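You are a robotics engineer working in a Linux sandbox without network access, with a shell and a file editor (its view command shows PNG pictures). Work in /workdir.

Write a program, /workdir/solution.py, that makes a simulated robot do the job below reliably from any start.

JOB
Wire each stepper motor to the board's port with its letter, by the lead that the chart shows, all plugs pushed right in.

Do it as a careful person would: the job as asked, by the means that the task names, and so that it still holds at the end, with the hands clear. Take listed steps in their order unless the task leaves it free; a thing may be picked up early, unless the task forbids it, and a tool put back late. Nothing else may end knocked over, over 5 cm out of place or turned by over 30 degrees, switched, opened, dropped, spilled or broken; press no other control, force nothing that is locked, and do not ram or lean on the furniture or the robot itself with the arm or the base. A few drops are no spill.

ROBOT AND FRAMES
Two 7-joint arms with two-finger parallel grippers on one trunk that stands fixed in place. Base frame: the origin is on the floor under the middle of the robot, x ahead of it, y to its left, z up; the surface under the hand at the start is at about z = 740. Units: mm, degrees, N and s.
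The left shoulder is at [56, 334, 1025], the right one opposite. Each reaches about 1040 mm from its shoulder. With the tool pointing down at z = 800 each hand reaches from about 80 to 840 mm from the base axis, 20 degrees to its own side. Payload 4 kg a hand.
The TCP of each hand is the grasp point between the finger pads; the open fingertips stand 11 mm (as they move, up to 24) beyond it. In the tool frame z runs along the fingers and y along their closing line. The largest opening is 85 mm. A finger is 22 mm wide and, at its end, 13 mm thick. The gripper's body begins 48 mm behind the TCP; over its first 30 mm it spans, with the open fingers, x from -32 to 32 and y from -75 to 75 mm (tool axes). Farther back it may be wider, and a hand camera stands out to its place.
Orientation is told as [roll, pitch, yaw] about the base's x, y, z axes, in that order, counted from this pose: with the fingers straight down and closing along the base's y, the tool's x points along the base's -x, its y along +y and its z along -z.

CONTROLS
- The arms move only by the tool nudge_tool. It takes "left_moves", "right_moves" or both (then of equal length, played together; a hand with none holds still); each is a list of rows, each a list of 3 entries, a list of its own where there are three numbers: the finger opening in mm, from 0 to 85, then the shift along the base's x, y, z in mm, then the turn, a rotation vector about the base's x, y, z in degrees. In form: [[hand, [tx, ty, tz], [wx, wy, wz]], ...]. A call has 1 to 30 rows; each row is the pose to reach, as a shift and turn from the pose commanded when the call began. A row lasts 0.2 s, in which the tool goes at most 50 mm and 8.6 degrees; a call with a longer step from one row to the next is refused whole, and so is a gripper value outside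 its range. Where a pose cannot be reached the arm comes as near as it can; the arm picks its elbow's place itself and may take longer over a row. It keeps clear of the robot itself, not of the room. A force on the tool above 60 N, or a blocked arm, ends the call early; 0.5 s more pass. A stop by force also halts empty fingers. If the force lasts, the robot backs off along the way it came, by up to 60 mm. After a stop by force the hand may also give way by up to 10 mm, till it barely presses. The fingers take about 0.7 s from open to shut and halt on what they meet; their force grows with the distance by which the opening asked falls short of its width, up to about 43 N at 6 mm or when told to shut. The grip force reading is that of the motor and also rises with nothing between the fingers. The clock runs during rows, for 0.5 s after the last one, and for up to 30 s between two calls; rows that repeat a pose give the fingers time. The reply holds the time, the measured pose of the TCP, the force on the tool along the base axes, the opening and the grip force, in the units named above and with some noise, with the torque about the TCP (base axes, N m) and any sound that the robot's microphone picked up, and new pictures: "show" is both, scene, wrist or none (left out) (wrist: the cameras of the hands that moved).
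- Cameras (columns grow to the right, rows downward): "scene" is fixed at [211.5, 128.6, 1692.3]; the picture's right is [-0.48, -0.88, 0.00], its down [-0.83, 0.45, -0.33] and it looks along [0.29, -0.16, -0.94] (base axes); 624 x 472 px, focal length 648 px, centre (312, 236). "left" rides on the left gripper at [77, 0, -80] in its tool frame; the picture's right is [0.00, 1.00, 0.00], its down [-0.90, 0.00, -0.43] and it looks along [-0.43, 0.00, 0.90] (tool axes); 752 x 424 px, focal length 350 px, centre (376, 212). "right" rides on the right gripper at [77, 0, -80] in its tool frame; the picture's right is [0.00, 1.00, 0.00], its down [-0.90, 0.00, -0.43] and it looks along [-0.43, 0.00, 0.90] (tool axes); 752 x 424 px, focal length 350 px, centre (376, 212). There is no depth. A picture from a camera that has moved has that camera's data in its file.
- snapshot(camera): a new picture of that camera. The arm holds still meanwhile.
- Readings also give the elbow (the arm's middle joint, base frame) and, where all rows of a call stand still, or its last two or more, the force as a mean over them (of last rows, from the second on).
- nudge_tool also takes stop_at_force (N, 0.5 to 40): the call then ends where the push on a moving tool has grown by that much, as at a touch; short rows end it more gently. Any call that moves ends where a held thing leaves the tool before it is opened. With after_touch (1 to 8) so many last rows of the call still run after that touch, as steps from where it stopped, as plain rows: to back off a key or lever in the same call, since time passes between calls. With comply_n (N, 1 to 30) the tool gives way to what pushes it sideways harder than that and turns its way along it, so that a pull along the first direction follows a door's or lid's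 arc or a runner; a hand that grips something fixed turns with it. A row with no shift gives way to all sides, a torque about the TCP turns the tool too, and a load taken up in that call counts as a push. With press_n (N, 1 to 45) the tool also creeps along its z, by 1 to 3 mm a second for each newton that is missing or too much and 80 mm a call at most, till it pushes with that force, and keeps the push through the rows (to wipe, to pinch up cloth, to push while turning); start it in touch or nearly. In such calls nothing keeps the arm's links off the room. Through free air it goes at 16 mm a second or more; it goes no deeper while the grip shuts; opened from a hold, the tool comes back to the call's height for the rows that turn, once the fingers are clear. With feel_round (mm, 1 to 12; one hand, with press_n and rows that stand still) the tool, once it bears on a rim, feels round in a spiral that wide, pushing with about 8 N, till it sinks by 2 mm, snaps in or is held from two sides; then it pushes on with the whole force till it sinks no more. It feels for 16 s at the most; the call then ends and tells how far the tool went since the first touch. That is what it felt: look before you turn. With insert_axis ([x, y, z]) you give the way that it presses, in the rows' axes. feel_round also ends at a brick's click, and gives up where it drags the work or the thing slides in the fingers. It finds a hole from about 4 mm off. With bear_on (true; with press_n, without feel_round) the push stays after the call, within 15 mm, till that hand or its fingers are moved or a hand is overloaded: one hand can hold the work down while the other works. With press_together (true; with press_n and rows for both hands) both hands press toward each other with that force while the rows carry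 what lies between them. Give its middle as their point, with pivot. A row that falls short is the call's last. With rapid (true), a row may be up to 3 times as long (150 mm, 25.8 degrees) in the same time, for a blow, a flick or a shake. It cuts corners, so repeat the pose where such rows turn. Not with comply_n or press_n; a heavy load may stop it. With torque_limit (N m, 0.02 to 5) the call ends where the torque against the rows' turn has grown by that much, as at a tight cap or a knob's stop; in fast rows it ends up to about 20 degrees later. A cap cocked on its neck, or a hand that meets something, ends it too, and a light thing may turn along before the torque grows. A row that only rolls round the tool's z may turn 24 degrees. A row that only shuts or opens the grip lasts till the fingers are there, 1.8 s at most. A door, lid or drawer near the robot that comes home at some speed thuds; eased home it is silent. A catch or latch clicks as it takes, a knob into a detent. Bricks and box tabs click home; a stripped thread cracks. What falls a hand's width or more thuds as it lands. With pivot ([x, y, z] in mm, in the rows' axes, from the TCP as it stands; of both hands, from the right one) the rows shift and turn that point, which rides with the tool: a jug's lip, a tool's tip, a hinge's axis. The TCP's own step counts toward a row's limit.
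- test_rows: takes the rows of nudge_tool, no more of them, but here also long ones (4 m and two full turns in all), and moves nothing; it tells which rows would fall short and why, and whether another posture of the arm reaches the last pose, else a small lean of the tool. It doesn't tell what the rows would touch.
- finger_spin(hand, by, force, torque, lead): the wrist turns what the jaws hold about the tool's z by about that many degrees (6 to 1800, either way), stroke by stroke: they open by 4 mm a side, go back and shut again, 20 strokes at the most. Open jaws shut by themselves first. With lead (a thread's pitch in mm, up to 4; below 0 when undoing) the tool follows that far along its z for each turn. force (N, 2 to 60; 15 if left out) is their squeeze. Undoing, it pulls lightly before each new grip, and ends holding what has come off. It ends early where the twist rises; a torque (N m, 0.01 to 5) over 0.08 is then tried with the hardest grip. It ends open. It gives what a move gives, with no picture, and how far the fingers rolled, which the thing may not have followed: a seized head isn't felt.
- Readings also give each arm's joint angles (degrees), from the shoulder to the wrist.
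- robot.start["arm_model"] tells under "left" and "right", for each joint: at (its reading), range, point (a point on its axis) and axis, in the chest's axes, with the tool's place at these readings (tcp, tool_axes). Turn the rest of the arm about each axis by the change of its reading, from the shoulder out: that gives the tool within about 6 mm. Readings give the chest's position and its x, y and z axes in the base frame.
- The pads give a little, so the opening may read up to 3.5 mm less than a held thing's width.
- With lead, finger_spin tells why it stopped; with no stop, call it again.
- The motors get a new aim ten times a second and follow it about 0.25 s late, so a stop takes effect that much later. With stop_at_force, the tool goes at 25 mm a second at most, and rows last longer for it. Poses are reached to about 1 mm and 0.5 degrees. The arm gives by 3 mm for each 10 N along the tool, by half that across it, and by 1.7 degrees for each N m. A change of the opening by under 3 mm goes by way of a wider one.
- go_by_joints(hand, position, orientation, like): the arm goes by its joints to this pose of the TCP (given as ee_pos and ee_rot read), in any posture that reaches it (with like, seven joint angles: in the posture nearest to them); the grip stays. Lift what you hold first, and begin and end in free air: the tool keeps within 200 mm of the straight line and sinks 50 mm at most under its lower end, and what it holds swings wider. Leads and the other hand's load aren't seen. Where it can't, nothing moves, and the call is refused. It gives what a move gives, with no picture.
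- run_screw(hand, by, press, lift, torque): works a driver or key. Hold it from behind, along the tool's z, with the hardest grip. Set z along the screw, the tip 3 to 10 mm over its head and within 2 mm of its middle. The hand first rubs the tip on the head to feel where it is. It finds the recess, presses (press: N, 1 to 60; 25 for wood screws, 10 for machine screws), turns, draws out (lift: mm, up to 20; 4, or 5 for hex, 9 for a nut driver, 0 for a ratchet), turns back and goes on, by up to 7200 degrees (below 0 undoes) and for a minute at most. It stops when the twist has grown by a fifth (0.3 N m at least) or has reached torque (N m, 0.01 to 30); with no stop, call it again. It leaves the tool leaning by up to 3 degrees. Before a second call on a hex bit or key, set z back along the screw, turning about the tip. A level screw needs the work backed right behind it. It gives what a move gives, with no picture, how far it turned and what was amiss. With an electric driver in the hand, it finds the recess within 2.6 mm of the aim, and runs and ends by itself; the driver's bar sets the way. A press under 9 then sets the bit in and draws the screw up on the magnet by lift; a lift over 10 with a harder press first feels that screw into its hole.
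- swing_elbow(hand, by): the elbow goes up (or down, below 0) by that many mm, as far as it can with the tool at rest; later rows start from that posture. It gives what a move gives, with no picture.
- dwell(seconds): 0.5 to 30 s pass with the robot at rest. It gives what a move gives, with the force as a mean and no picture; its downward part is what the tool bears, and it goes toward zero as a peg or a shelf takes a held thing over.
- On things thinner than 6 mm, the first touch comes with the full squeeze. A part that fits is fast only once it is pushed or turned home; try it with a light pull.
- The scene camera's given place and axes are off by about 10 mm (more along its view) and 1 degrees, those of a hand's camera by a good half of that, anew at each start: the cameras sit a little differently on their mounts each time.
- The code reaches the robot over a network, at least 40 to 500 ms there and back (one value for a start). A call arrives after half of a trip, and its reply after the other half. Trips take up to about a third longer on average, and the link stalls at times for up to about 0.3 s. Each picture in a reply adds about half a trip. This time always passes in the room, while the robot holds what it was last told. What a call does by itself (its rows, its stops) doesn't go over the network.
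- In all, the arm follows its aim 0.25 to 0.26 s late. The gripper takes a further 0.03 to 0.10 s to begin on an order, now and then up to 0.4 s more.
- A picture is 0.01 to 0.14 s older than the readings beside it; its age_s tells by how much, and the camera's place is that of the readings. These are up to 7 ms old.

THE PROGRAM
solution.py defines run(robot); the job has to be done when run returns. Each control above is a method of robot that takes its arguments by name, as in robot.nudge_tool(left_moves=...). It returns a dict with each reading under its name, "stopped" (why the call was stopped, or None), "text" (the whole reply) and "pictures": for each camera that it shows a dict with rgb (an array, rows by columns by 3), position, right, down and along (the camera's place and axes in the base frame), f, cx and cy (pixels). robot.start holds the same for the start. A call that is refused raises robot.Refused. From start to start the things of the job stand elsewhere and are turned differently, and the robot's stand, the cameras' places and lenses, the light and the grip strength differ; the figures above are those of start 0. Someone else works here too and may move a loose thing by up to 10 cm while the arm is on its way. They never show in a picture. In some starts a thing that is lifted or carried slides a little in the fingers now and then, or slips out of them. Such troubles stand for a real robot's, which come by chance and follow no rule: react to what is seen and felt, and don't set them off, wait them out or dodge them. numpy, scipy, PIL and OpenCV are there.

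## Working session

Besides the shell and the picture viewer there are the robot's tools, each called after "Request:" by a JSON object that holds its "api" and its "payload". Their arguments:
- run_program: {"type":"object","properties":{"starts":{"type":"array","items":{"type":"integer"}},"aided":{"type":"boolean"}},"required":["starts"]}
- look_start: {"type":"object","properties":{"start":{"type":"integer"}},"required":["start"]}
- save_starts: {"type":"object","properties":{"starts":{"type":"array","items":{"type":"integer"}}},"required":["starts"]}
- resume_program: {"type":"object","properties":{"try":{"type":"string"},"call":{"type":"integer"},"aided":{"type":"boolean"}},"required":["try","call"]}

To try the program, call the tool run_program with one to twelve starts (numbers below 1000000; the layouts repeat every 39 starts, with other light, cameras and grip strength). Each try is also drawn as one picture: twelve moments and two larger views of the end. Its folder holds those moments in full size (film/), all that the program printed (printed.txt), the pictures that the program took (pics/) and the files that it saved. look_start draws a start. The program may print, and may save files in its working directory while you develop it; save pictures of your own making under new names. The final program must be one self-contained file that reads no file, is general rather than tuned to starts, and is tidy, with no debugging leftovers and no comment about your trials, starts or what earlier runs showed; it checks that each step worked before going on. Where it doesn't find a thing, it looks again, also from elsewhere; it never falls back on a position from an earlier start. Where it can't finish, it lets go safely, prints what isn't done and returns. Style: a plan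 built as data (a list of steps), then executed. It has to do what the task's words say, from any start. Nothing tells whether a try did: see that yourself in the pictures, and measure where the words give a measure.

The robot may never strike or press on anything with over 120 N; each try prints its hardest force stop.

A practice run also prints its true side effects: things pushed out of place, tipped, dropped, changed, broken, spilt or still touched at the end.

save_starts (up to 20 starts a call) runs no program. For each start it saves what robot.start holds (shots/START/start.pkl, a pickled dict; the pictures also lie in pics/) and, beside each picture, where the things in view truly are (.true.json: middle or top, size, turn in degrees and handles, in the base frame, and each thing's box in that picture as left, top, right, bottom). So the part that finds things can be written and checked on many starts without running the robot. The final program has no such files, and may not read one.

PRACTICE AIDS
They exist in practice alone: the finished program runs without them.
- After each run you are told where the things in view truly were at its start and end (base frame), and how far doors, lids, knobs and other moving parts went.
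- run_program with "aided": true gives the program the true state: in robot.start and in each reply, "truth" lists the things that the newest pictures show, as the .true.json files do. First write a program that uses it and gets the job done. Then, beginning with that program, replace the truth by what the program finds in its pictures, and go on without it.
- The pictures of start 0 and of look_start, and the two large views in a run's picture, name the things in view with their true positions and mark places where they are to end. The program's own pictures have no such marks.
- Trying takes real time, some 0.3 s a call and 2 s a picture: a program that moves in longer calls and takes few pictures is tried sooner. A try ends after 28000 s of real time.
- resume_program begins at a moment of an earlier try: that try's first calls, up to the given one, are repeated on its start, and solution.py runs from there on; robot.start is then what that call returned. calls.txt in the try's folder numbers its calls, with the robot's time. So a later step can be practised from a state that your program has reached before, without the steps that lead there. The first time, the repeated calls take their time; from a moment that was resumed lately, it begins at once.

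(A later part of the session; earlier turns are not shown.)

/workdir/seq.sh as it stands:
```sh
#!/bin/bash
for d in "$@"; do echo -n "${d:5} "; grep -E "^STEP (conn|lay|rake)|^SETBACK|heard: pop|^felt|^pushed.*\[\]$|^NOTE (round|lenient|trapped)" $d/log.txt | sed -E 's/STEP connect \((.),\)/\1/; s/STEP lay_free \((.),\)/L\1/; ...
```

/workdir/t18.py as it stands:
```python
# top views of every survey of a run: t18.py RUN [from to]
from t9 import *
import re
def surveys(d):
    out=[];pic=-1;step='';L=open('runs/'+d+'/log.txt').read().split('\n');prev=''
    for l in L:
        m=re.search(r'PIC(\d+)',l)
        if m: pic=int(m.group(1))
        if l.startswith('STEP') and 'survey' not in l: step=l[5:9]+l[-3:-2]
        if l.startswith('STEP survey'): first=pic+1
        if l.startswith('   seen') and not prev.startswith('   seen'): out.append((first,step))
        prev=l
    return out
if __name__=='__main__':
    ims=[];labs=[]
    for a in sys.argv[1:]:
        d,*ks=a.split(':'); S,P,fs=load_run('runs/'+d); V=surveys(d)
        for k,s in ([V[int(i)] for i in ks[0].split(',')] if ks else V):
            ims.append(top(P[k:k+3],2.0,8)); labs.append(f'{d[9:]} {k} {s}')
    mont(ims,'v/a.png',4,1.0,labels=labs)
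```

Request:
{"api": "run_program", "payload": {"starts": [162,188,178,181,159,173,180,168,172,176,177,191]}}

```text
start 162: the program ran to its end; ended at 478 s after 204 calls; force stops 0; side effects: none; picture: runs/020_start162/film.png
truly, at the start (base frame, mm): green motor lead middle [401.0, -76.0, 743.0]; green plug middle [282.0, 63.0, 746.0], turned 40.0 degrees; green plug middle [518.0, -215.0, 746.0], turned -140.0 degrees; red motor lead middle [478.0, 62.0, 743.0]; red plug middle [333.0, 173.0, 746.0], turned 53.0 degrees; red plug middle [624.0, -48.0, 746.0], turned -127.0 degrees; yellow motor lead middle [676.0, -71.0, 743.0]; yellow plug middle [542.0, 51.0, 746.0], turned 40.0 degrees; yellow plug middle [831.0, -165.0, 746.0], turned -114.0 degrees; blue motor lead middle [554.0, -54.0, 743.0]; blue plug middle [395.0, 37.0, 746.0], turned 61.0 degrees; blue plug middle [713.0, -143.0, 746.0], turned -120.0 degrees; wiring chart middle [755.0, 209.0, 873.0], turned -43.0 degrees
truly, at the end (base frame, mm): green motor lead middle [574.0, -80.0, 767.0]; green plug middle [553.0, 56.0, 780.0], turned -45.0 degrees; green plug middle [704.0, -95.0, 780.0], turned -45.0 degrees; red motor lead middle [432.0, 44.0, 761.0]; red plug middle [478.0, 131.0, 780.0], turned -45.0 degrees; red plug middle [528.0, 81.0, 780.0], turned -45.0 degrees; yellow motor lead middle [566.0, -91.0, 761.0]; yellow plug middle [604.0, 5.0, 780.0], turned -45.0 degrees; yellow plug middle [655.0, -46.0, 780.0], turned -45.0 degrees; blue motor lead middle [444.0, 49.0, 769.0]; blue plug middle [428.0, 181.0, 780.0], turned -45.0 degrees; blue plug middle [579.0, 30.0, 780.0], turned -45.0 degrees; wiring chart middle [755.0, 209.0, 873.0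], turned -43.0 degrees
truly, parts that move: little finger link turns from 0 (shut) to 95 (open) degrees: 85 at the start, 85 to 85 on the way, 85 at the end; little finger tip turns from 0 (shut) to 95 (open) degrees: 85 at the start, 85 to 85 on the way, 85 at the end
All eight plugs are right in.

start 188: the program ran to its end; ended at 576 s after 265 calls; force stops 0; side effects: none; picture: runs/020_start188/film.png
truly, at the start (base frame, mm): green motor lead middle [516.0, -106.0, 743.0]; green plug middle [361.0, -13.0, 746.0], turned 53.0 degrees; green plug middle [685.0, -152.0, 746.0], turned -91.0 degrees; red motor lead middle [550.0, -127.0, 745.0]; red plug middle [444.0, 13.0, 746.0], turned 24.0 degrees; red plug middle [697.0, -231.0, 746.0], turned -119.0 degrees; yellow motor lead middle [633.0, -33.0, 743.0]; yellow plug middle [491.0, 82.0, 746.0], turned 51.0 degrees; yellow plug middle [775.0, -148.0, 746.0], turned -129.0 degrees; blue motor lead middle [476.0, 65.0, 743.0]; blue plug middle [338.0, 184.0, 746.0], turned 49.0 degrees; blue plug middle [615.0, -54.0, 746.0], turned -131.0 degrees; wiring chart middle [715.0, 222.0, 873.0], turned -47.0 degrees; printed robot hand middle [818.0, -272.0, 818.0], turned -45.0 degrees
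truly, at the end (base frame, mm): green motor lead middle [570.0, -61.0, 763.0]; green plug middle [554.0, 55.0, 780.0], turned -44.0 degrees; green plug middle [704.0, -95.0, 780.0], turned -45.0 degrees; red motor lead middle [490.0, 23.0, 762.0]; red plug middle [478.0, 131.0, 780.0], turned -44.0 degrees; red plug middle [528.0, 80.0, 780.0], turned -43.0 degrees; yellow motor lead middle [537.0, -79.0, 757.0]; yellow plug middle [604.0, 4.0, 781.0], turned -46.0 degrees; yellow plug middle [579.0, -225.0, 748.0], turned 46.0 degrees; blue motor lead middle [447.0, 52.0, 758.0]; blue plug middle [428.0, 180.0, 780.0], turned -44.0 degrees; blue plug middle [579.0, 30.0, 780.0], turned -45.0 degrees; wiring chart middle [715.0, 222.0, 873.0], turned -47.0 degrees
truly, parts that move: little finger link turns from 0 (shut) to 95 (open) degrees: 85 at the start, 85 to 85 on the way, 85 at the end; little finger tip turns from 0 (shut) to 95 (open) degrees: 85 at the start, 85 to 85 on the way, 85 at the end
lay_free (port E) failed: the fingers met something on the way down
connect (port E) failed: the fingers met something on the way down
Not done: the yellow plug in motor E

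start 178: the program ran to its end; ended at 432 s after 198 calls; force stops 0; side effects: none; picture: runs/020_start178/film.png
truly, at the start (base frame, mm): green motor lead middle [487.0, -191.0, 743.0]; green plug middle [351.0, -70.0, 746.0], turned 48.0 degrees; green plug middle [623.0, -313.0, 746.0], turned -132.0 degrees; red motor lead middle [551.0, -137.0, 744.0]; red plug middle [396.0, -45.0, 746.0], turned 53.0 degrees; red plug middle [714.0, -218.0, 746.0], turned -120.0 degrees; yellow motor lead middle [544.0, -93.0, 744.0]; yellow plug middle [449.0, 62.0, 746.0], turned 33.0 degrees; yellow plug middle [633.0, -253.0, 746.0], turned -150.0 degrees; blue motor lead middle [516.0, -47.0, 743.0]; blue plug middle [393.0, 86.0, 746.0], turned 40.0 degrees; blue plug middle [624.0, -190.0, 747.0], turned -152.0 degrees; wiring chart middle [774.0, 108.0, 873.0], turned -44.0 degrees
truly, at the end (base frame, mm): green motor lead middle [574.0, -150.0, 765.0]; green plug middle [553.0, -15.0, 780.0], turned -45.0 degrees; green plug middle [704.0, -166.0, 780.0], turned -45.0 degrees; red motor lead middle [483.0, -36.0, 761.0]; red plug middle [478.0, 60.0, 780.0], turned -45.0 degrees; red plug middle [528.0, 10.0, 780.0], turned -45.0 degrees; yellow motor lead middle [561.0, -113.0, 767.0]; yellow plug middle [604.0, -66.0, 780.0], turned -45.0 degrees; yellow plug middle [655.0, -116.0, 780.0], turned -45.0 degrees; blue motor lead middle [448.0, -23.0, 761.0]; blue plug middle [428.0, 110.0, 780.0], turned -45.0 degrees; blue plug middle [579.0, -41.0, 780.0], turned -45.0 degrees; wiring chart middle [774.0, 108.0, 873.0], turned -44.0 degrees
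All eight plugs are right in.

start 181: the program ran to its end; ended at 533 s after 251 calls; force stops 0; side effects: none; picture: runs/020_start181/film.png
truly, at the start (base frame, mm): green motor lead middle [528.0, -142.0, 743.0]; green plug middle [416.0, 1.0, 746.0], turned 43.0 degrees; green plug middle [635.0, -289.0, 746.0], turned -144.0 degrees; red motor lead middle [415.0, -10.0, 746.0]; red plug middle [268.0, 92.0, 746.0], turned 49.0 degrees; red plug middle [587.0, -58.0, 749.0], turned -92.0 degrees; yellow motor lead middle [479.0, -56.0, 744.0]; yellow plug middle [371.0, 90.0, 746.0], turned 37.0 degrees; yellow plug middle [582.0, -206.0, 746.0], turned -145.0 degrees; blue motor lead middle [550.0, -38.0, 743.0]; blue plug middle [450.0, 115.0, 746.0], turned 33.0 degrees; blue plug middle [650.0, -191.0, 746.0], turned -147.0 degrees; wiring chart middle [710.0, 238.0, 873.0], turned -45.0 degrees
truly, at the end (base frame, mm): green motor lead middle [575.0, -80.0, 766.0]; green plug middle [553.0, 55.0, 780.0], turned -45.0 degrees; green plug middle [704.0, -95.0, 780.0], turned -45.0 degrees; red motor lead middle [437.0, 38.0, 761.0]; red plug middle [478.0, 131.0, 780.0], turned -45.0 degrees; red plug middle [528.0, 81.0, 780.0], turned -44.0 degrees; yellow motor lead middle [559.0, -45.0, 763.0]; yellow plug middle [604.0, 4.0, 780.0], turned -45.0 degrees; yellow plug middle [654.0, -46.0, 780.0], turned 135.0 degrees; blue motor lead middle [444.0, 50.0, 764.0]; blue plug middle [428.0, 181.0, 780.0], turned -45.0 degrees; blue plug middle [579.0, 30.0, 780.0], turned -45.0 degrees; wiring chart middle [710.0, 238.0, 873.0], turned -45.0 degrees
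truly, parts that move: little finger link turns from 0 (shut) to 95 (open) degrees: 85 at the start, 85 to 85 on the way, 85 at the end; little finger tip turns from 0 (shut) to 95 (open) degrees: 85 at the start, 85 to 85 on the way, 85 at the end
All eight plugs are right in.

start 159: the program ran to its end; ended at 353 s after 167 calls; force stops 0; side effects: none; picture: runs/020_start159/film.png
truly, at the start (base frame, mm): green motor lead middle [435.0, -45.0, 743.0]; green plug middle [303.0, 81.0, 746.0], turned 46.0 degrees; green plug middle [566.0, -172.0, 746.0], turned -134.0 degrees; red motor lead middle [432.0, 44.0, 744.0]; red plug middle [280.0, 143.0, 746.0], turned 53.0 degrees; red plug middle [600.0, -24.0, 747.0], turned -102.0 degrees; yellow motor lead middle [540.0, -37.0, 743.0]; yellow plug middle [444.0, 118.0, 746.0], turned 32.0 degrees; yellow plug middle [635.0, -193.0, 746.0], turned -148.0 degrees; blue motor lead middle [518.0, 24.0, 743.0]; blue plug middle [440.0, 189.0, 746.0], turned 26.0 degrees; blue plug middle [584.0, -146.0, 747.0], turned -164.0 degrees; wiring chart middle [753.0, 259.0, 873.0], turned -46.0 degrees
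truly, at the end (base frame, mm): green motor lead middle [575.0, -8.0, 762.0]; green plug middle [553.0, 126.0, 780.0], turned -45.0 degrees; green plug middle [704.0, -25.0, 780.0], turned -45.0 degrees; red motor lead middle [432.0, 115.0, 762.0]; red plug middle [478.0, 202.0, 780.0], turned -45.0 degrees; red plug middle [528.0, 152.0, 780.0], turned -45.0 degrees; yellow motor lead middle [567.0, -22.0, 762.0]; yellow plug middle [604.0, 76.0, 780.0], turned -45.0 degrees; yellow plug middle [655.0, 25.0, 780.0], turned -45.0 degrees; blue motor lead middle [445.0, 121.0, 764.0]; blue plug middle [428.0, 252.0, 780.0], turned -45.0 degrees; blue plug middle [579.0, 101.0, 780.0], turned -45.0 degrees; wiring chart middle [753.0, 259.0, 873.0], turned -46.0 degrees
truly, parts that move: little finger link turns from 0 (shut) to 95 (open) degrees: 85 at the start, 85 to 85 on the way, 85 at the end; little finger tip turns from 0 (shut) to 95 (open) degrees: 85 at the start, 85 to 85 on the way, 85 at the end
All eight plugs are right in.

start 173: the program ran to its end; ended at 441 s after 170 calls; force stops 0; side effects: none; picture: runs/020_start173/film.png
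truly, at the start (base frame, mm): green motor lead middle [499.0, -142.0, 743.0]; green plug middle [352.0, -35.0, 746.0], turned 54.0 degrees; green plug middle [647.0, -250.0, 746.0], turned -126.0 degrees; red motor lead middle [416.0, -15.0, 743.0]; red plug middle [292.0, 119.0, 746.0], turned 43.0 degrees; red plug middle [541.0, -148.0, 746.0], turned -137.0 degrees; yellow motor lead middle [479.0, -5.0, 743.0]; yellow plug middle [353.0, 128.0, 746.0], turned 43.0 degrees; yellow plug middle [603.0, -139.0, 746.0], turned -137.0 degrees; blue motor lead middle [589.0, -20.0, 743.0]; blue plug middle [458.0, 106.0, 746.0], turned 46.0 degrees; blue plug middle [722.0, -146.0, 746.0], turned -134.0 degrees; wiring chart middle [765.0, 191.0, 873.0], turned -49.0 degrees
truly, at the end (base frame, mm): green motor lead middle [573.0, -80.0, 769.0]; green plug middle [553.0, 56.0, 780.0], turned -45.0 degrees; green plug middle [704.0, -95.0, 780.0], turned -45.0 degrees; red motor lead middle [432.0, 44.0, 762.0]; red plug middle [478.0, 131.0, 780.0], turned -45.0 degrees; red plug middle [528.0, 81.0, 780.0], turned -45.0 degrees; yellow motor lead middle [567.0, -92.0, 761.0]; yellow plug middle [604.0, 4.0, 780.0], turned -45.0 degrees; yellow plug middle [655.0, -46.0, 780.0], turned -45.0 degrees; blue motor lead middle [445.0, 51.0, 762.0]; blue plug middle [428.0, 181.0, 780.0], turned -45.0 degrees; blue plug middle [579.0, 30.0, 780.0], turned -45.0 degrees; wiring chart middle [765.0, 191.0, 873.0], turned -49.0 degrees
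truly, parts that move: little finger link turns from 0 (shut) to 95 (open) degrees: 85 at the start, 85 to 85 on the way, 85 at the end; little finger tip turns from 0 (shut) to 95 (open) degrees: 85 at the start, 85 to 85 on the way, 85 at the end
All eight plugs are right in.

start 180: the program ran to its end; ended at 487 s after 186 calls; force stops 0; side effects: none; picture: runs/020_start180/film.png
truly, at the start (base frame, mm): green motor lead middle [538.0, -139.0, 743.0]; green plug middle [375.0, -57.0, 747.0], turned 68.0 degrees; green plug middle [696.0, -230.0, 746.0], turned -120.0 degrees; red motor lead middle [447.0, -108.0, 743.0]; red plug middle [333.0, 34.0, 746.0], turned 42.0 degrees; red plug middle [560.0, -252.0, 746.0], turned -142.0 degrees; yellow motor lead middle [635.0, -31.0, 743.0]; yellow plug middle [495.0, 85.0, 746.0], turned 49.0 degrees; yellow plug middle [769.0, -156.0, 746.0], turned -136.0 degrees; blue motor lead middle [506.0, 31.0, 743.0]; blue plug middle [356.0, 135.0, 746.0], turned 56.0 degrees; blue plug middle [656.0, -73.0, 746.0], turned -125.0 degrees; printed robot hand middle [818.0, -272.0, 818.0], turned -45.0 degrees; wiring chart middle [775.0, 186.0, 873.0], turned -48.0 degrees
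truly, at the end (base frame, mm): green motor lead middle [573.0, -80.0, 769.0]; green plug middle [553.0, 55.0, 780.0], turned -45.0 degrees; green plug middle [704.0, -95.0, 780.0], turned -45.0 degrees; red motor lead middle [432.0, 44.0, 762.0]; red plug middle [478.0, 131.0, 780.0], turned -45.0 degrees; red plug middle [528.0, 81.0, 780.0], turned -45.0 degrees; yellow motor lead middle [565.0, -91.0, 762.0]; yellow plug middle [604.0, 5.0, 780.0], turned -45.0 degrees; yellow plug middle [655.0, -46.0, 780.0], turned -45.0 degrees; blue motor lead middle [445.0, 50.0, 763.0]; blue plug middle [428.0, 181.0, 780.0], turned -45.0 degrees; blue plug middle [579.0, 30.0, 780.0], turned -45.0 degrees; wiring chart middle [775.0, 186.0, 873.0], turned -48.0 degrees
truly, parts that move: little finger link turns from 0 (shut) to 95 (open) degrees: 85 at the start, 85 to 85 on the way, 85 at the end; little finger tip turns from 0 (shut) to 95 (open) degrees: 85 at the start, 85 to 85 on the way, 85 at the end
All eight plugs are right in.

start 168: the program ran to its end; ended at 555 s after 248 calls; force stops 0; side effects: none; picture: runs/020_start168/film.png
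truly, at the start (base frame, mm): green motor lead middle [477.0, -11.0, 743.0]; green plug middle [342.0, 111.0, 746.0], turned 48.0 degrees; green plug middle [611.0, -135.0, 746.0], turned -132.0 degrees; red motor lead middle [482.0, 59.0, 743.0]; red plug middle [350.0, 184.0, 746.0], turned 47.0 degrees; red plug middle [616.0, -66.0, 746.0], turned -133.0 degrees; yellow motor lead middle [628.0, 55.0, 744.0]; yellow plug middle [535.0, 212.0, 747.0], turned 27.0 degrees; yellow plug middle [734.0, -93.0, 746.0], turned -142.0 degrees; blue motor lead middle [522.0, 162.0, 743.0]; blue plug middle [376.0, 269.0, 746.0], turned 49.0 degrees; blue plug middle [668.0, 55.0, 746.0], turned -133.0 degrees; wiring chart middle [746.0, 324.0, 873.0], turned -46.0 degrees
truly, at the end (base frame, mm): green motor lead middle [610.0, 27.0, 763.0]; green plug middle [589.0, 162.0, 780.0], turned -45.0 degrees; green plug middle [739.0, 11.0, 780.0], turned -45.0 degrees; red motor lead middle [498.0, 139.0, 762.0]; red plug middle [513.0, 237.0, 780.0], turned -45.0 degrees; red plug middle [563.0, 187.0, 780.0], turned -45.0 degrees; yellow motor lead middle [583.0, 62.0, 758.0]; yellow plug middle [640.0, 111.0, 780.0], turned -45.0 degrees; yellow plug middle [690.0, 60.0, 780.0], turned -45.0 degrees; blue motor lead middle [494.0, 154.0, 760.0]; blue plug middle [463.0, 287.0, 780.0], turned -45.0 degrees; blue plug middle [614.0, 136.0, 780.0], turned -45.0 degrees; wiring chart middle [746.0, 324.0, 873.0], turned -46.0 degrees
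truly, parts that move: little finger link turns from 0 (shut) to 95 (open) degrees: 85 at the start, 85 to 85 on the way, 85 at the end; little finger tip turns from 0 (shut) to 95 (open) degrees: 85 at the start, 85 to 85 on the way, 85 at the end
connect (port E) failed: the lead slipped out of the fingers
connect (port Z) failed: the lead slipped out of the fingers
connect (port Z) failed: the lead slipped out of the fingers
All eight plugs are right in.

start 172: the program ran to its end; ended at 379 s after 174 calls; force stops 0; side effects: none; picture: runs/020_start172/film.png
truly, at the start (base frame, mm): green motor lead middle [277.0, -199.0, 743.0]; green plug middle [276.0, -381.0, 746.0], turned 180.0 degrees; red motor lead middle [326.0, -371.0, 743.0]; red plug middle [311.0, -190.0, 746.0], turned 5.0 degrees; red plug middle [343.0, -553.0, 746.0], turned -175.0 degrees; yellow motor lead middle [467.0, -263.0, 743.0]; yellow plug middle [465.0, -81.0, 746.0], turned 0.0 degrees; yellow plug middle [467.0, -446.0, 746.0], turned -180.0 degrees; blue motor lead middle [400.0, -354.0, 743.0]; blue plug middle [357.0, -176.0, 746.0], turned 14.0 degrees; blue plug middle [443.0, -531.0, 746.0], turned -166.0 degrees; printed robot hand middle [436.0, -671.0, 818.0], turned -90.0 degrees; little finger link middle [380.0, -833.0, 795.0], turned to 85.0 degrees (shut 0.0, open 95.0); wiring chart middle [722.0, -238.0, 873.0], turned -92.0 degrees; little finger tip middle [361.0, -834.0, 782.0], turned to 85.0 degrees (shut 0.0, open 95.0); printed little finger middle [398.0, -833.0, 780.0], turned -90.0 degrees
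truly, at the end (base frame, mm): green motor lead middle [399.0, -362.0, 768.0]; green plug middle [481.0, -252.0, 780.0], turned -90.0 degrees; green plug middle [481.0, -465.0, 780.0], turned -90.0 degrees; red motor lead middle [387.0, -174.0, 761.0]; red plug middle [481.0, -145.0, 780.0], turned -90.0 degrees; red plug middle [481.0, -216.0, 780.0], turned -90.0 degrees; yellow motor lead middle [385.0, -365.0, 761.0]; yellow plug middle [481.0, -324.0, 780.0], turned -90.0 degrees; yellow plug middle [481.0, -395.0, 780.0], turned -90.0 degrees; blue motor lead middle [400.0, -178.0, 763.0]; blue plug middle [481.0, -75.0, 780.0], turned -90.0 degrees; blue plug middle [481.0, -288.0, 780.0], turned -90.0 degrees; wiring chart middle [722.0, -238.0, 873.0], turned -92.0 degrees
truly, parts that move: little finger link turns from 0 (shut) to 95 (open) degrees: 85 at the start, 85 to 85 on the way, 85 at the end; little finger tip turns from 0 (shut) to 95 (open) degrees: 85 at the start, 85 to 85 on the way, 85 at the end
All eight plugs are right in.

start 176: the program ran to its end; ended at 435 s after 185 calls; force stops 0; side effects: none; picture: runs/020_start176/film.png
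truly, at the start (base frame, mm): green motor lead middle [459.0, -120.0, 743.0]; green plug middle [331.0, 10.0, 746.0], turned 44.0 degrees; green plug middle [586.0, -251.0, 746.0], turned -136.0 degrees; red motor lead middle [446.0, -24.0, 743.0]; red plug middle [329.0, 116.0, 746.0], turned 40.0 degrees; red plug middle [565.0, -162.0, 746.0], turned -140.0 degrees; yellow motor lead middle [536.0, -67.0, 743.0]; yellow plug middle [405.0, 59.0, 746.0], turned 46.0 degrees; yellow plug middle [667.0, -195.0, 746.0], turned -134.0 degrees; blue motor lead middle [515.0, 71.0, 743.0]; blue plug middle [387.0, 201.0, 746.0], turned 45.0 degrees; blue plug middle [644.0, -59.0, 746.0], turned -135.0 degrees; wiring chart middle [710.0, 239.0, 873.0], turned -47.0 degrees; printed robot hand middle [818.0, -272.0, 818.0], turned -45.0 degrees
truly, at the end (base frame, mm): green motor lead middle [573.0, -80.0, 768.0]; green plug middle [553.0, 56.0, 780.0], turned -45.0 degrees; green plug middle [704.0, -95.0, 780.0], turned -45.0 degrees; red motor lead middle [432.0, 44.0, 762.0]; red plug middle [478.0, 131.0, 780.0], turned -45.0 degrees; red plug middle [528.0, 81.0, 780.0], turned -45.0 degrees; yellow motor lead middle [567.0, -92.0, 762.0]; yellow plug middle [604.0, 4.0, 780.0], turned -45.0 degrees; yellow plug middle [655.0, -46.0, 780.0], turned -45.0 degrees; blue motor lead middle [445.0, 51.0, 763.0]; blue plug middle [428.0, 181.0, 780.0], turned -45.0 degrees; blue plug middle [579.0, 30.0, 780.0], turned -45.0 degrees; wiring chart middle [710.0, 239.0, 873.0], turned -47.0 degrees
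truly, parts that move: little finger link turns from 0 (shut) to 95 (open) degrees: 85 at the start, 85 to 85 on the way, 85 at the end; little finger tip turns from 0 (shut) to 95 (open) degrees: 85 at the start, 85 to 85 on the way, 85 at the end
All eight plugs are right in.

start 177: the program ran to its end; ended at 365 s after 157 calls; force stops 0; side effects: none; picture: runs/020_start177/film.png
truly, at the start (base frame, mm): green motor lead middle [507.0, -15.0, 744.0]; green plug middle [345.0, 60.0, 747.0], turned 75.0 degrees; green plug middle [653.0, -123.0, 746.0], turned -130.0 degrees; red motor lead middle [427.0, 58.0, 743.0]; red plug middle [324.0, 209.0, 746.0], turned 39.0 degrees; red plug middle [534.0, -90.0, 746.0], turned -140.0 degrees; yellow motor lead middle [636.0, 85.0, 743.0]; yellow plug middle [511.0, 218.0, 746.0], turned 43.0 degrees; yellow plug middle [761.0, -48.0, 746.0], turned -137.0 degrees; blue motor lead middle [559.0, 112.0, 743.0]; blue plug middle [434.0, 245.0, 746.0], turned 43.0 degrees; blue plug middle [685.0, -20.0, 746.0], turned -137.0 degrees; wiring chart middle [789.0, 288.0, 873.0], turned -47.0 degrees
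truly, at the end (base frame, mm): green motor lead middle [608.0, 26.0, 768.0]; green plug middle [589.0, 161.0, 780.0], turned -45.0 degrees; green plug middle [739.0, 11.0, 780.0], turned -45.0 degrees; red motor lead middle [467.0, 150.0, 762.0]; red plug middle [513.0, 237.0, 780.0], turned -45.0 degrees; red plug middle [563.0, 187.0, 780.0], turned -45.0 degrees; yellow motor lead middle [602.0, 14.0, 762.0]; yellow plug middle [640.0, 111.0, 780.0], turned -45.0 degrees; yellow plug middle [690.0, 60.0, 780.0], turned -45.0 degrees; blue motor lead middle [480.0, 157.0, 762.0]; blue plug middle [463.0, 287.0, 780.0], turned -45.0 degrees; blue plug middle [614.0, 136.0, 780.0], turned -45.0 degrees; wiring chart middle [789.0, 288.0, 873.0], turned -47.0 degrees
All eight plugs are right in.

start 191: the program ran to its end; ended at 490 s after 228 calls; force stops 0; side effects: none; picture: runs/020_start191/film.png
truly, at the start (base frame, mm): green motor lead middle [432.0, -181.0, 743.0]; green plug middle [306.0, -49.0, 746.0], turned 44.0 degrees; green plug middle [557.0, -313.0, 746.0], turned -136.0 degrees; red motor lead middle [578.0, -143.0, 744.0]; red plug middle [509.0, 24.0, 747.0], turned 17.0 degrees; red plug middle [670.0, -300.0, 746.0], turned -147.0 degrees; yellow motor lead middle [464.0, -19.0, 743.0]; yellow plug middle [358.0, 128.0, 746.0], turned 41.0 degrees; yellow plug middle [568.0, -169.0, 746.0], turned -142.0 degrees; blue motor lead middle [517.0, -68.0, 744.0]; blue plug middle [348.0, -21.0, 747.0], turned 93.0 degrees; blue plug middle [655.0, -180.0, 746.0], turned -139.0 degrees; wiring chart middle [716.0, 158.0, 873.0], turned -45.0 degrees; printed robot hand middle [818.0, -343.0, 818.0], turned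 -45.0 degrees
truly, at the end (base frame, mm): green motor lead middle [605.0, -114.0, 781.0]; green plug middle [554.0, -16.0, 780.0], turned -44.0 degrees; green plug middle [704.0, -166.0, 780.0], turned -45.0 degrees; red motor lead middle [446.0, -40.0, 761.0]; red plug middle [478.0, 60.0, 780.0], turned -45.0 degrees; red plug middle [528.0, 10.0, 780.0], turned -45.0 degrees; yellow motor lead middle [553.0, -129.0, 758.0]; yellow plug middle [604.0, -66.0, 780.0], turned -45.0 degrees; yellow plug middle [655.0, -117.0, 780.0], turned -45.0 degrees; blue motor lead middle [446.0, -19.0, 757.0]; blue plug middle [428.0, 110.0, 780.0], turned -45.0 degrees; blue plug middle [579.0, -43.0, 777.0], turned -41.0 degrees; wiring chart middle [716.0, 158.0, 873.0], turned -45.0 degrees
truly, parts that move: little finger link turns from 0 (shut) to 95 (open) degrees: 85 at the start, 85 to 85 on the way, 85 at the end; little finger tip turns from 0 (shut) to 95 (open) degrees: 85 at the start, 85 to 85 on the way, 85 at the end
All eight plugs are right in.
```

```bash
cd /workdir
./seq.sh runs/020_*; ./sl.sh 020_start191; grep "seen blue" runs/020_start191/log.txt | cut -c1-100; cat t20.py
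```

```text
020_start159 L0 L5 1 2 3 7 5 o 6 4 o 0 All eight plugs are right in.
020_start162 L6 L5 L1 L4 5 6 L7 3 7 1 2 4 o 0 All eight plugs are right in.
020_start168 R5 L4 L2 6 5 ! 5 7 3 1 L0 L2 2 0 4 ! 4 ! 4 All eight plugs are right in.
020_start172 R6 R5 L2 6 5 4 o m 0 7 3 1 2 o All eight plugs are right in.
020_start173 L5 L2 0 4 6 5 1 2 7 m 3 All eight plugs are right in.
020_start176 R4 L5 L2 0 4 6 L5 5 7 3 1 2 o All eight plugs are right in.
020_start177 R5 L5 6 5 4 o 0 3 7 1 2 All eight plugs are right in.
020_start178 R5 L2 5 L1 L7 0 L4 4 6 1 2 o 3 7 All eight plugs are right in.
020_start180 R4 L5 L4 6 L5 5 4 o 0 7 3 1 2 All eight plugs are right in.
020_start181 L0 L5 L3 L6 L5 L3 L1 1 2 0 L4 4 m 5 o 6 3 o 7 All eight plugs are right in.
020_start188 L3 1 L6 L5 ! L2 L5 2 0 4 5 o ! 3 o 7 5 o L6 Not done: the yellow plug in motor E
020_start191 R1 L5 1 m 2 0 L5 5 o L4 POP 6 m 7 3 0 ~1 4 m All eight plugs are right in.
rake1 @8 < 18 65731240 > | grasp red [-34,-20,26] y90 l12 r0.0 0 28 3.14 | NOTE stage 5 10 3.6
lay_5 @12 < 17 12046537 > | move [-235,-149,26] y169 l-0.0 r0.0 ((7.11),True) | grasp yellow [-255,-49,25] y169 l-0.0 r0.0 24 0.0 0.83
conn1 @16 < 17 12046537 > | grasp red [-75,-72,29] y168 l-0.0 r0.0 24 0.0 1.08 | pushed ([-125,-19,37],[0.4,0.7,90]) []
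conn2 @22 < 11 2046537 > | grasp red [147,-140,26] y10 l8.0 r-0.0 24 0.0 0.17
conn0 @27 < 16 046537 > | grasp blue [-161,-156,26] y-143 l8.0 r0.0 24 0.0 0.17 | NOTE stage 5 3.4 3.4 | NOTE stage 5 3.4 3.4
lay_5 @32 < 11 46537 > | move [-240,-188,27] y-159 l10 r0.0 ((1.9),True) | grasp yellow [-240,-148,26] y-159 l10 r0.0 24 0.0 0.0
conn5 @36 < 10 46537 > | NOTE round [[-118,-206,62]] | grasp yellow [-243,-189,26] y-153 l8.0 r0.0 24 0.0 0.17
lay_4 @41 < 8.4 4673 > | move [-168,-170,27] y13 l30 r0.0 ((13),False) | grasp blue [-108,-110,26] y13 l30 r0.0 18 148 5.27 | !heard: pop
conn6 @45 < 9.8 64073 > | grasp yellow [105,-81,26] y-6.9 l8.0 r0.0 24 0.0 0.17 | pushed ([125,-18,39],[-0.3,0.7,90]) [] | pushed ([126,-18,39],[0.2,1.5,89]) [] | pushed ([127,-18,41],[0.1,1.0,89]) [] | pushed ([124,-18,40],[-0.1,0.4,89]) [] | NOTE stage 4 9.3 3.8 | NOTE stage 4 9.3 3.8
conn7 @54 < 16 7304 > | grasp green [189,-220,26] y-1.5 l8.0 r-0.0 24 0.0 0.17 | NOTE stage 4 9.4 3.8
conn3 @59 < 10 304 > | grasp green [-59,-211,26] y-167 l8.0 r0.0 24 0.0 0.17 | NOTE stage 4 8.8 3.8
conn0 @64 < 15 04 > | grasp blue [-289,-89,26] y142 l8.0 r0.0 24 0.0 0.17 | NOTE stage 4 5.7 3.9
conn4 @69 < 11 4 set lenient 1> | grasp blue [17,-73,30] y44 l8.0 r0.0 24 0.0 14.46 | NOTE slide [-26. -25.  -0.] | pushed ([18,-12,37],[-0.2,0.9,90]) []
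clea  @74 < 0.0  set>
   seen blue ([-160.0, -162.1, 5.8], [-1.5, -0.1, -132.0]) 1.78 
   seen blue ([170.4, -57.1, 6.5], [1.4, -0.1, -3.5]) 1.77 
   seen blue ([-166.4, -160.7, 6.3], [-2.0, 0.7, -138.2]) 1.78 
   seen blue ([171.1, -56.7, 6.6], [1.5, -0.6, -2.9]) 1.77 
   seen blue ([-166.0, -160.5, 6.1], [-1.6, 0.3, -141.7]) 1.78 
   seen blue ([171.7, -56.1, 5.9], [1.1, -0.4, -1.2]) 1.77 
   seen blue ([-166.5, -160.0, 6.0], [-1.7, 0.2, -143.5]) 1.78 
   seen blue ([172.2, -56.2, 6.4], [1.8, -0.3, -2.8]) 1.77 
   seen blue ([-166.7, -160.1, 6.3], [-2.1, 0.1, -143.0]) 1.78 
   seen blue ([171.9, -56.5, 6.4], [0.9, -0.1, -2.0]) 1.78 
   seen blue ([98.0, -81.1, 6.6], [1.3, 1.3, 19.6]) 1.77 
   seen blue ([-195.4, -11.7, 40.0], [0.9, -0.8, 91.0]) 1.62 socket 0
   seen blue ([89.9, -87.0, 6.4], [1.0, 1.4, 20.2]) 1.77 
   seen blue ([-195.4, -11.6, 40.0], [0.9, -0.8, 91.1]) 1.64 socket 0
   seen blue ([104.3, -85.2, 6.4], [-0.1, 0.9, 2.5]) 1.78 
   seen blue ([-195.5, -11.8, 40.1], [1.0, -0.7, 91.3]) 1.6 socket 0
   seen blue ([-292.8, -86.4, 7.1], [-1.4, -0.6, 140.8]) 1.71 
   seen blue ([20.5, -66.2, 7.5], [3.4, 1.7, 37.6]) 1.13 
   seen blue ([21.9, -65.6, 6.2], [1.3, -0.5, 33.8]) 1.78 
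   seen blue ([-293.9, -85.8, 6.0], [-0.1, -0.7, 140.7]) 1.7 
   seen blue ([22.0, -65.8, 6.5], [1.0, -0.2, 33.3]) 1.78 
   seen blue ([-293.4, -86.2, 6.7], [4.1, -0.6, 142.2]) 1.7 
   seen blue ([-294.2, -85.9, 5.6], [6.1, -0.7, 142.3]) 1.7 
   seen blue ([21.8, -65.6, 6.3], [1.3, -0.1, 33.9]) 1.59 
   seen blue ([24.3, -66.2, 5.9], [0.9, -1.2, 44.7]) 1.69 
   seen blue ([-195.4, -11.4, 40.0], [0.7, -0.6, 91.3]) 1.61 socket 0
   seen blue ([-195.5, -11.4, 40.0], [0.7, -0.9, 91.0]) 1.61 socket 0
   seen blue ([18.9, -9.2, 40.0], [-0.6, -0.1, 92.1]) 1.37 socket 4
# t20.py RUN:socket ... : crops of a socket in the last pictures, with the seated plug's outline
from lib import *
from mont import mont
import sys
ims=[];labs=[]
for a in sys.argv[1:]:
    r,s=a.split(':'); s=int(s); S,P,fs=load_run('runs/'+r)
    for k in range(len(P)-3,len(P)):
        p=P[k]; c=p.project(np.array([SOCKET_X[s],-14,40.]))
        if not p.inside(c,25): continue
        im=cv2.getRectSubPix(bgr(p),(70,70),tuple(map(float,c))); im=cv2.resize(im,None,fx=5,fy=5,interpolation=cv2.INTER_CUBIC)
        for q in p.project(flat_pose(SOCKET_X[s],-11.8,40,90)(np.array(list(itertools.product((-12,12),(-7.5,7.5),(6.5,)))))):
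            cv2.circle(im,tuple(np.round((q-c+34.5+0.5)*5-0.5).astype(int)),2,(255,0,255),-1)
        ims.append(im[::-1,::-1].copy()); labs.append(f'{r[9:]} s{s} p{k}')
mont(ims,'v/a.png',4,1.0,labels=labs)
```

```bash
cd /workdir && ./sl.sh 020_start188; grep "seen yellow" runs/020_start188/log.txt | cut -c1-100; python t18.py 020_start188
```

```text
lay_3 @8 < 19 12043765 > | move [-158,-195,27] y-172 l10 r0.0 ((1.3),True) | grasp green [-98,-195,26] y-172 l10 r0.0 24 0.0 0.0 | NOTE stage 5 16 2.0
conn1 @12 < 16 12046537 > | grasp red [-122,-124,26] y163 l8.0 r0.0 24 0.0 0.17 | NOTE stage 6 2.9 2.0 | NOTE stage 6 2.9 2.0
lay_6 @17 < 13 2043765 > | move [255,-161,27] y7.1 l10 r0.0 ((2.68),True) | grasp yellow [275,-1.1,26] y7.1 l10 r0.0 24 0.0 0.0 | NOTE stage 5 14 2.0
lay_5 @21 < 17 2046537 > | move [-187,-154,30] y153 l10 r-9.0 ((13.85),True) | grasp yellow [-67,-34,29] y153 l10 r-9.0 20 0.0 6.56 | closer yellow 1.76 [2.3 4.6] [0.94 1.   0.87 0.84] | SETBACK the fingers met something on the way down | NOTE stage 5 14 2.0
lay_2 @25 < 17 2046537 > | move [154,-189,31] y-178 l10 r0.0 ((7.99),True) | grasp red [174,-129,30] y-178 l10 r0.0 20 0.0 6.93 | NOTE stage 5 15 2.0
lay_5 @29 < 13 2046537 > | move [-222,-125,30] y119 l-0.0 r0.0 ((12.66),True) | grasp yellow [-62,-45,29] y119 l-0.0 r0.0 24 0.0 1.08
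conn2 @33 < 11 2045637 > | grasp red [148,-180,27] y-16 l8.0 r0.0 24 0.0 0.17
conn0 @38 < 14 045637 > | grasp blue [-255,-73,26] y-177 l8.0 r0.0 24 0.0 0.17
conn4 @43 < 8.9 45637 > | grasp blue [82,-50,26] y29 l8.0 r-0.0 24 0.0 0.17
conn5 @48 < 14 5637 > | NOTE round [[-129,-168,62],[-118,-204,62]] | grasp yellow [-240,-137,28] y154 l-0.0 r9.0 20 0.0 6.57 | closer yellow 1.74 [ 4.6 10] [0.   0.99 0.98 0.68] | SETBACK the fingers met something on the way down
conn3 @52 < 15 3756 > | NOTE round [[-117,-204,62]] | grasp green [-242,-175,29] y-170 l-0.0 r0.0 20 0.0 5.07
conn7 @57 < 6.5 756 > | grasp green [225,-126,26] y-5.6 l8.0 r0.0 24 0.0 0.17
conn5 @62 < 13 56 > | NOTE round [[-129,-165,62]] | grasp yellow [-196,-138,27] y-168 l8.0 r0.0 24 0.0 0.17
lay_6 @67 < 8.0 6 set> | move [199,-210,37] y14 l5.0 r60 ((1.75),True) | grasp yellow [192,-149,27] y-17 l10 r0.0 24 0.0 0.0
lay_6 @71 < 8.5 6 set> | move [183,-175,37] y38 l5.0 r-60 ((1.91),True) | grasp yellow [191,-185,27] y-9.9 l10 r0.0 24 0.0 0.0
lay_6 @75 < 9.0 6 set> | move [178,-199,37] y20 l5.0 r60 ((-2.18),True) | grasp yellow [189,-199,28] y-10 l10 r0.0 24 0.0 0.0
lay_6 @79 < 9.5 6 set> | move [179,-179,37] y50 l5.0 r-60 ((1.4),True) | grasp yellow [189,-188,28] y1.5 l10 r-0.0 24 0.0 0.0
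lay_6 @83 < 10 6 set> | move [189,-215,37] y-5.0 l5.0 r60 ((-3.93),True) | grasp yellow [188,-198,30] y3.6 l10 r0.0 24 0.0 0.0
clea  @87 < 10 6 set>
   seen yellow ([-80.9, -37.2, 6.5], [-4.2, 1.1, -174.6]) 1.77 
   seen yellow ([282.0, -0.2, 7.3], [3.6, -1.3, 6.6]) 1.64 
   seen yellow ([-80.9, -37.4, 6.7], [-4.2, 0.8, -174.5]) 1.77 
   seen yellow ([282.0, -0.4, 7.3], [3.5, -1.3, 6.8]) 1.56 
   seen yellow ([-81.1, -37.3, 6.5], [-4.2, 0.8, -175.0]) 1.77 
   seen yellow ([282.3, -0.2, 6.9], [3.2, -1.2, 7.1]) 1.65 
   seen yellow ([-67.1, -30.5, 6.9], [-2.5, 1.3, 153.6]) 1.77 
   seen yellow ([266.5, -162.5, 6.5], [1.3, -0.7, -3.0]) 1.74 
   seen yellow ([266.3, -162.7, 6.9], [1.4, -0.6, -2.9]) 1.76 
   seen yellow ([-67.1, -30.9, 7.4], [-1.8, 2.0, 153.0]) 1.76 
   seen yellow ([250.8, -166.9, 6.7], [1.6, -0.8, 4.0]) 1.77 
   seen yellow ([-64.3, -42.4, 6.1], [1.2, -1.1, 119.3]) 1.76 
   seen yellow ([114.0, -152.7, 6.0], [2.7, -0.6, 10.3]) 1.78 
   seen yellow ([-235.7, -133.7, 7.2], [-0.6, 2.4, 146.0]) 1.67 
   seen yellow ([108.4, -158.2, 7.0], [1.7, 0.3, 18.9]) 1.78 
   seen yellow ([-244.6, -139.1, 7.1], [-0.6, 1.6, 154.7]) 1.71 
   seen yellow ([108.6, -158.0, 6.6], [1.2, -0.2, 18.8]) 1.78 
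   seen yellow ([-244.6, -139.1, 7.2], [1.6, 1.7, 155.0]) 1.71 
   seen yellow ([108.7, -158.1, 6.5], [1.0, -0.7, 18.7]) 1.77 
   seen yellow ([-244.8, -138.9, 6.7], [-1.6, 1.5, 154.7]) 1.65 
   seen yellow ([108.5, -158.2, 7.2], [1.1, -0.2, 18.5]) 1.77 
   seen yellow ([-244.7, -139.2, 6.9], [-0.0, 1.5, 154.6]) 1.66 
   seen yellow ([141.1, -156.1, 6.5], [0.2, -0.0, -24.0]) 1.78 
   seen yellow ([-210.5, -140.2, 7.5], [-2.3, 1.8, -173.1]) 1.77 
   seen yellow ([147.2, -155.2, 6.0], [1.0, -0.8, -29.2]) 1.78 
   seen yellow ([-202.6, -139.4, 8.3], [-2.9, 3.1, -168.2]) 1.76 
   seen yellow ([199.6, -151.5, 7.8], [90.7, -1.6, -17.3]) 1.76 
   seen yellow ([54.0, -10.7, 40.0], [0.0, -0.6, 91.3]) 1.64 socket 5
   seen yellow ([198.6, -186.4, 7.7], [89.1, -1.3, -9.9]) 1.77 
   seen yellow ([54.4, -10.6, 40.1], [-0.1, -0.3, 91.1]) 1.65 socket 5
   seen yellow ([196.0, -200.8, 8.8], [81.1, -0.6, -10.6]) 1.75 
   seen yellow ([53.9, -10.8, 40.0], [0.4, -0.6, 90.6]) 1.65 socket 5
   seen yellow ([196.2, -187.8, 8.4], [88.8, -1.0, 1.5]) 1.76 
   seen yellow ([54.0, -10.4, 40.1], [-0.2, -0.7, 89.8]) 1.66 socket 5
   seen yellow ([195.7, -197.7, 10.3], [73.2, -0.6, 3.6]) 1.73 
   seen yellow ([53.8, -10.4, 40.0], [0.3, -0.8, 89.7]) 1.64 socket 5
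   seen yellow ([198.8, -192.1, 8.4], [83.8, -1.0, 0.9]) 1.74 
   seen yellow ([54.3, -10.9, 40.0], [-0.5, -0.5, 90.7]) 1.68 socket 5
```

View /workdir/v/a.png

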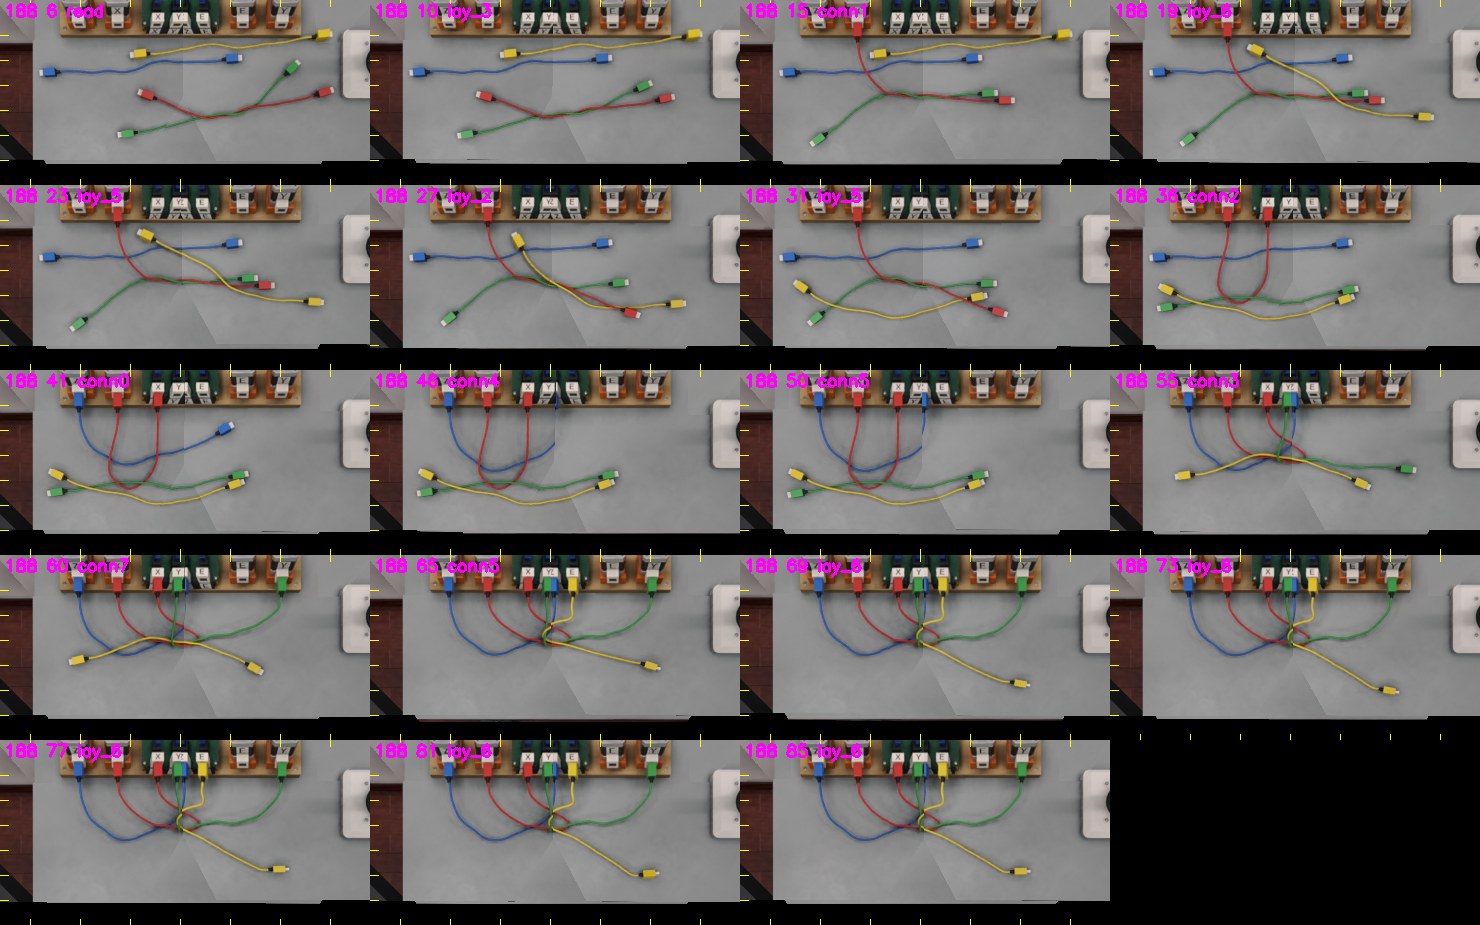

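```bash
cd /workdir && grep -n "STEP connect (4" runs/020_start191/log.txt; awk '/STEP connect \(4/{f=1} f' runs/020_start191/log.txt | cut -c1-170 | sed -E 's/ q \[[^]]*\]//' | head -36; echo; grep -hE "^(pushed|pressed|felt)" runs/01[467]_*/log.txt runs/020_*/log.txt | python3 -c "
import sys,re,collections
c=collections.Counter()
for l in sys.stdin:
    v=eval(re.search(r'\(\[.*\]\)',l).group(0))[0]
    c[(l.split()[0],'snap' in l, round(v[1]), round(v[2]))]+=1
for k in sorted(c): print(k,c[k],end='; ')
"; python t20.py 020_start191:4 020_start181:6
```

```text
457:STEP connect (4,)
STEP connect (4,)
grasp blue [17.2, -73.2, 30.4] y44.7 l8.0 r0.0 24 0.0 14.46
NOTE slide [-26. -25.  -0.]
      t457.6 [-12.5, -102.6, 70.4] y44.5 l7.9 r0.0 F [0.3, 0.2, -0.2] o 24.5 PIC70  
closer blue 1.68 [2.1 1.5] [0.97 0.82 0.9  0.84] ([24.3, -66.3, 6.4], [1.6, 0.2, 44.4])
      t458.7 [-10.1, -101.4, 54.9] y44.6 l7.9 r0.0 F [0.1, -0.7, -0.1] o 24.5   
      t460.3 [-8.5, -98.5, 31.7] y44.6 l7.8 r0.0 F [0.3, -0.3, 0.4] o 24.5   
      t462.4 [15.8, -73.7, 31.0] y44.6 l8.2 r-0.2 F [-1.0, -0.7, -0.2] o 24.5   
      t463.5 [18.0, -73.2, 30.5] y44.7 l7.8 r0.1 F [-0.5, -0.6, 0.2] o 24.5   
down [0.9 0.1 0.1]
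      t465.1 [17.8, -73.2, 30.7] y44.7 l7.8 r0.1 F [-0.6, -0.1, 0.6] o 15.2   
      t468.5 [19.3, -42.2, 63.4] y89.9 l8.0 r0.1 F [0.4, -0.3, -0.5] o 14.8 PIC71  
in hand ([-0.4, 0.0, -0.2], [-0.4, -1.0, 0.0]) [0.71] [-5.7  0.  25.4]
      t470.1 [19.7, -35.8, 64.9] y89.9 l6.9 r0.5 F [-0.4, -0.4, -0.1] o 14.8   
      t470.9 [17.9, -32.6, 63.7] y89.9 l6.9 r0.5 F [-0.2, -1.1, -1.7] o 14.8   
lined up ([17.7, -23.9, 39.2], [0.1, -0.1, 90.0])
      t473.6 [18.2, -21.1, 62.2] y90.0 l5.9 r0.2 F [2.8, 2.3, -4.2] o 15.5  stopped in row 10 (right hand): the force on the tool chang
pushed ([18.1, -12.9, 37.5], [-0.2, 0.9, 90.0]) []
      t475.0 [18.1, -18.9, 62.7] y89.9 l5.2 r0.2 F [1.0, -11.7, 0.0] o 15.5   ['heard: snap']
seated ([18.0, -11.0, 37.9], [-0.2, 1.6, 89.9]) ['heard: snap']
      t476.6 [18.3, -19.1, 63.0] y90.0 l5.2 r0.2 F [1.2, -1.2, 0.4] o 23.8   
      t478.5 [17.9, -16.9, 114.1] y90.0 l6.7 r-0.0 F [-0.2, 0.4, 0.6] o 23.9   
STEP survey ()
      t480.7 [127.9, -131.6, 255.2] y90.3 l-2.9 r0.2 F [0.3, -0.5, 0.8] o 84.9 PIC72  
      t482.8 [-0.9, -190.1, 233.9] y89.7 l7.7 r0.0 F [-0.7, -0.2, -0.2] o 84.9 PIC73  
      t484.6 [-119.8, -131.4, 254.8] y89.9 l-2.9 r0.1 F [-0.4, 0.1, 0.3] o 84.9 PIC74  
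   seen red ([-125.0, -11.5, 40.0], [0.9, -0.1, 90.2]) 1.71 socket 1
   seen red ([-53.9, -11.3, 40.0], [0.1, -1.0, 90.7]) 1.67 socket 2
   seen green ([-17.9, -11.2, 40.0], [0.3, -1.0, 91.1]) 1.69 socket 3
   seen green ([195.5, -10.5, 39.8], [-1.3, -0.8, 89.5]) 1.61 socket 7
   seen blue ([-195.5, -11.4, 40.0], [0.7, -0.9, 91.0]) 1.61 socket 0
   seen blue ([18.9, -9.2, 40.0], [-0.6, -0.1, 92.1]) 1.37 socket 4
   seen yellow ([125.1, -11.2, 40.0], [-0.9, -0.6, 89.7]) 1.66 socket 6
   seen yellow ([54.4, -11.2, 40.0], [-0.8, -1.0, 91.1]) 1.38 socket 5
order 0.0 () set()
STEP survey ()

('felt', True, -13, 42) 1; ('felt', True, -12, 41) 1; ('felt', True, -12, 42) 1; ('pressed', False, -14, 40) 1; ('pressed', True, -12, 40) 1; ('pushed', False, -22, 40) 1; ('pushed', False, -21, 39) 2; ('pushed', False, -20, 38) 2; ('pushed', False, -20, 39) 2; ('pushed', False, -20, 40) 3; ('pushed', False, -20, 41) 3; ('pushed', False, -19, 37) 1; ('pushed', False, -19, 38) 1; ('pushed', False, -19, 39) 3; ('pushed', False, -19, 40) 2; ('pushed', False, -19, 41) 1; ('pushed', False, -18, 36) 1; ('pushed', False, -18, 39) 1; ('pushed', False, -18, 41) 1; ('pushed', False, -16, 40) 1; ('pushed', False, -16, 41) 1; ('pushed', False, -15, 40) 1; ('pushed', False, -13, 38) 1; ('pushed', False, -12, 38) 2; ('pushed', True, -14, 41) 2; ('pushed', True, -14, 42) 1; ('pushed', True, -13, 40) 40; ('pushed', True, -13, 41) 19; ('pushed', True, -12, 38) 1; ('pushed', True, -12, 39) 10; ('pushed', True, -12, 40) 226; ('pushed', True, -12, 41) 34; ('pushed', True, -11, 38) 1; ('pushed', True, -11, 39) 13; ('pushed', True, -11, 40) 15; ('pushed', True, -10, 38) 2; ('pushed', True, -10, 39) 12; ('pushed', True, -10, 40) 1; ('pushed', True, -9, 38) 2; ('pushed', True, -8, 41) 1; 
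```

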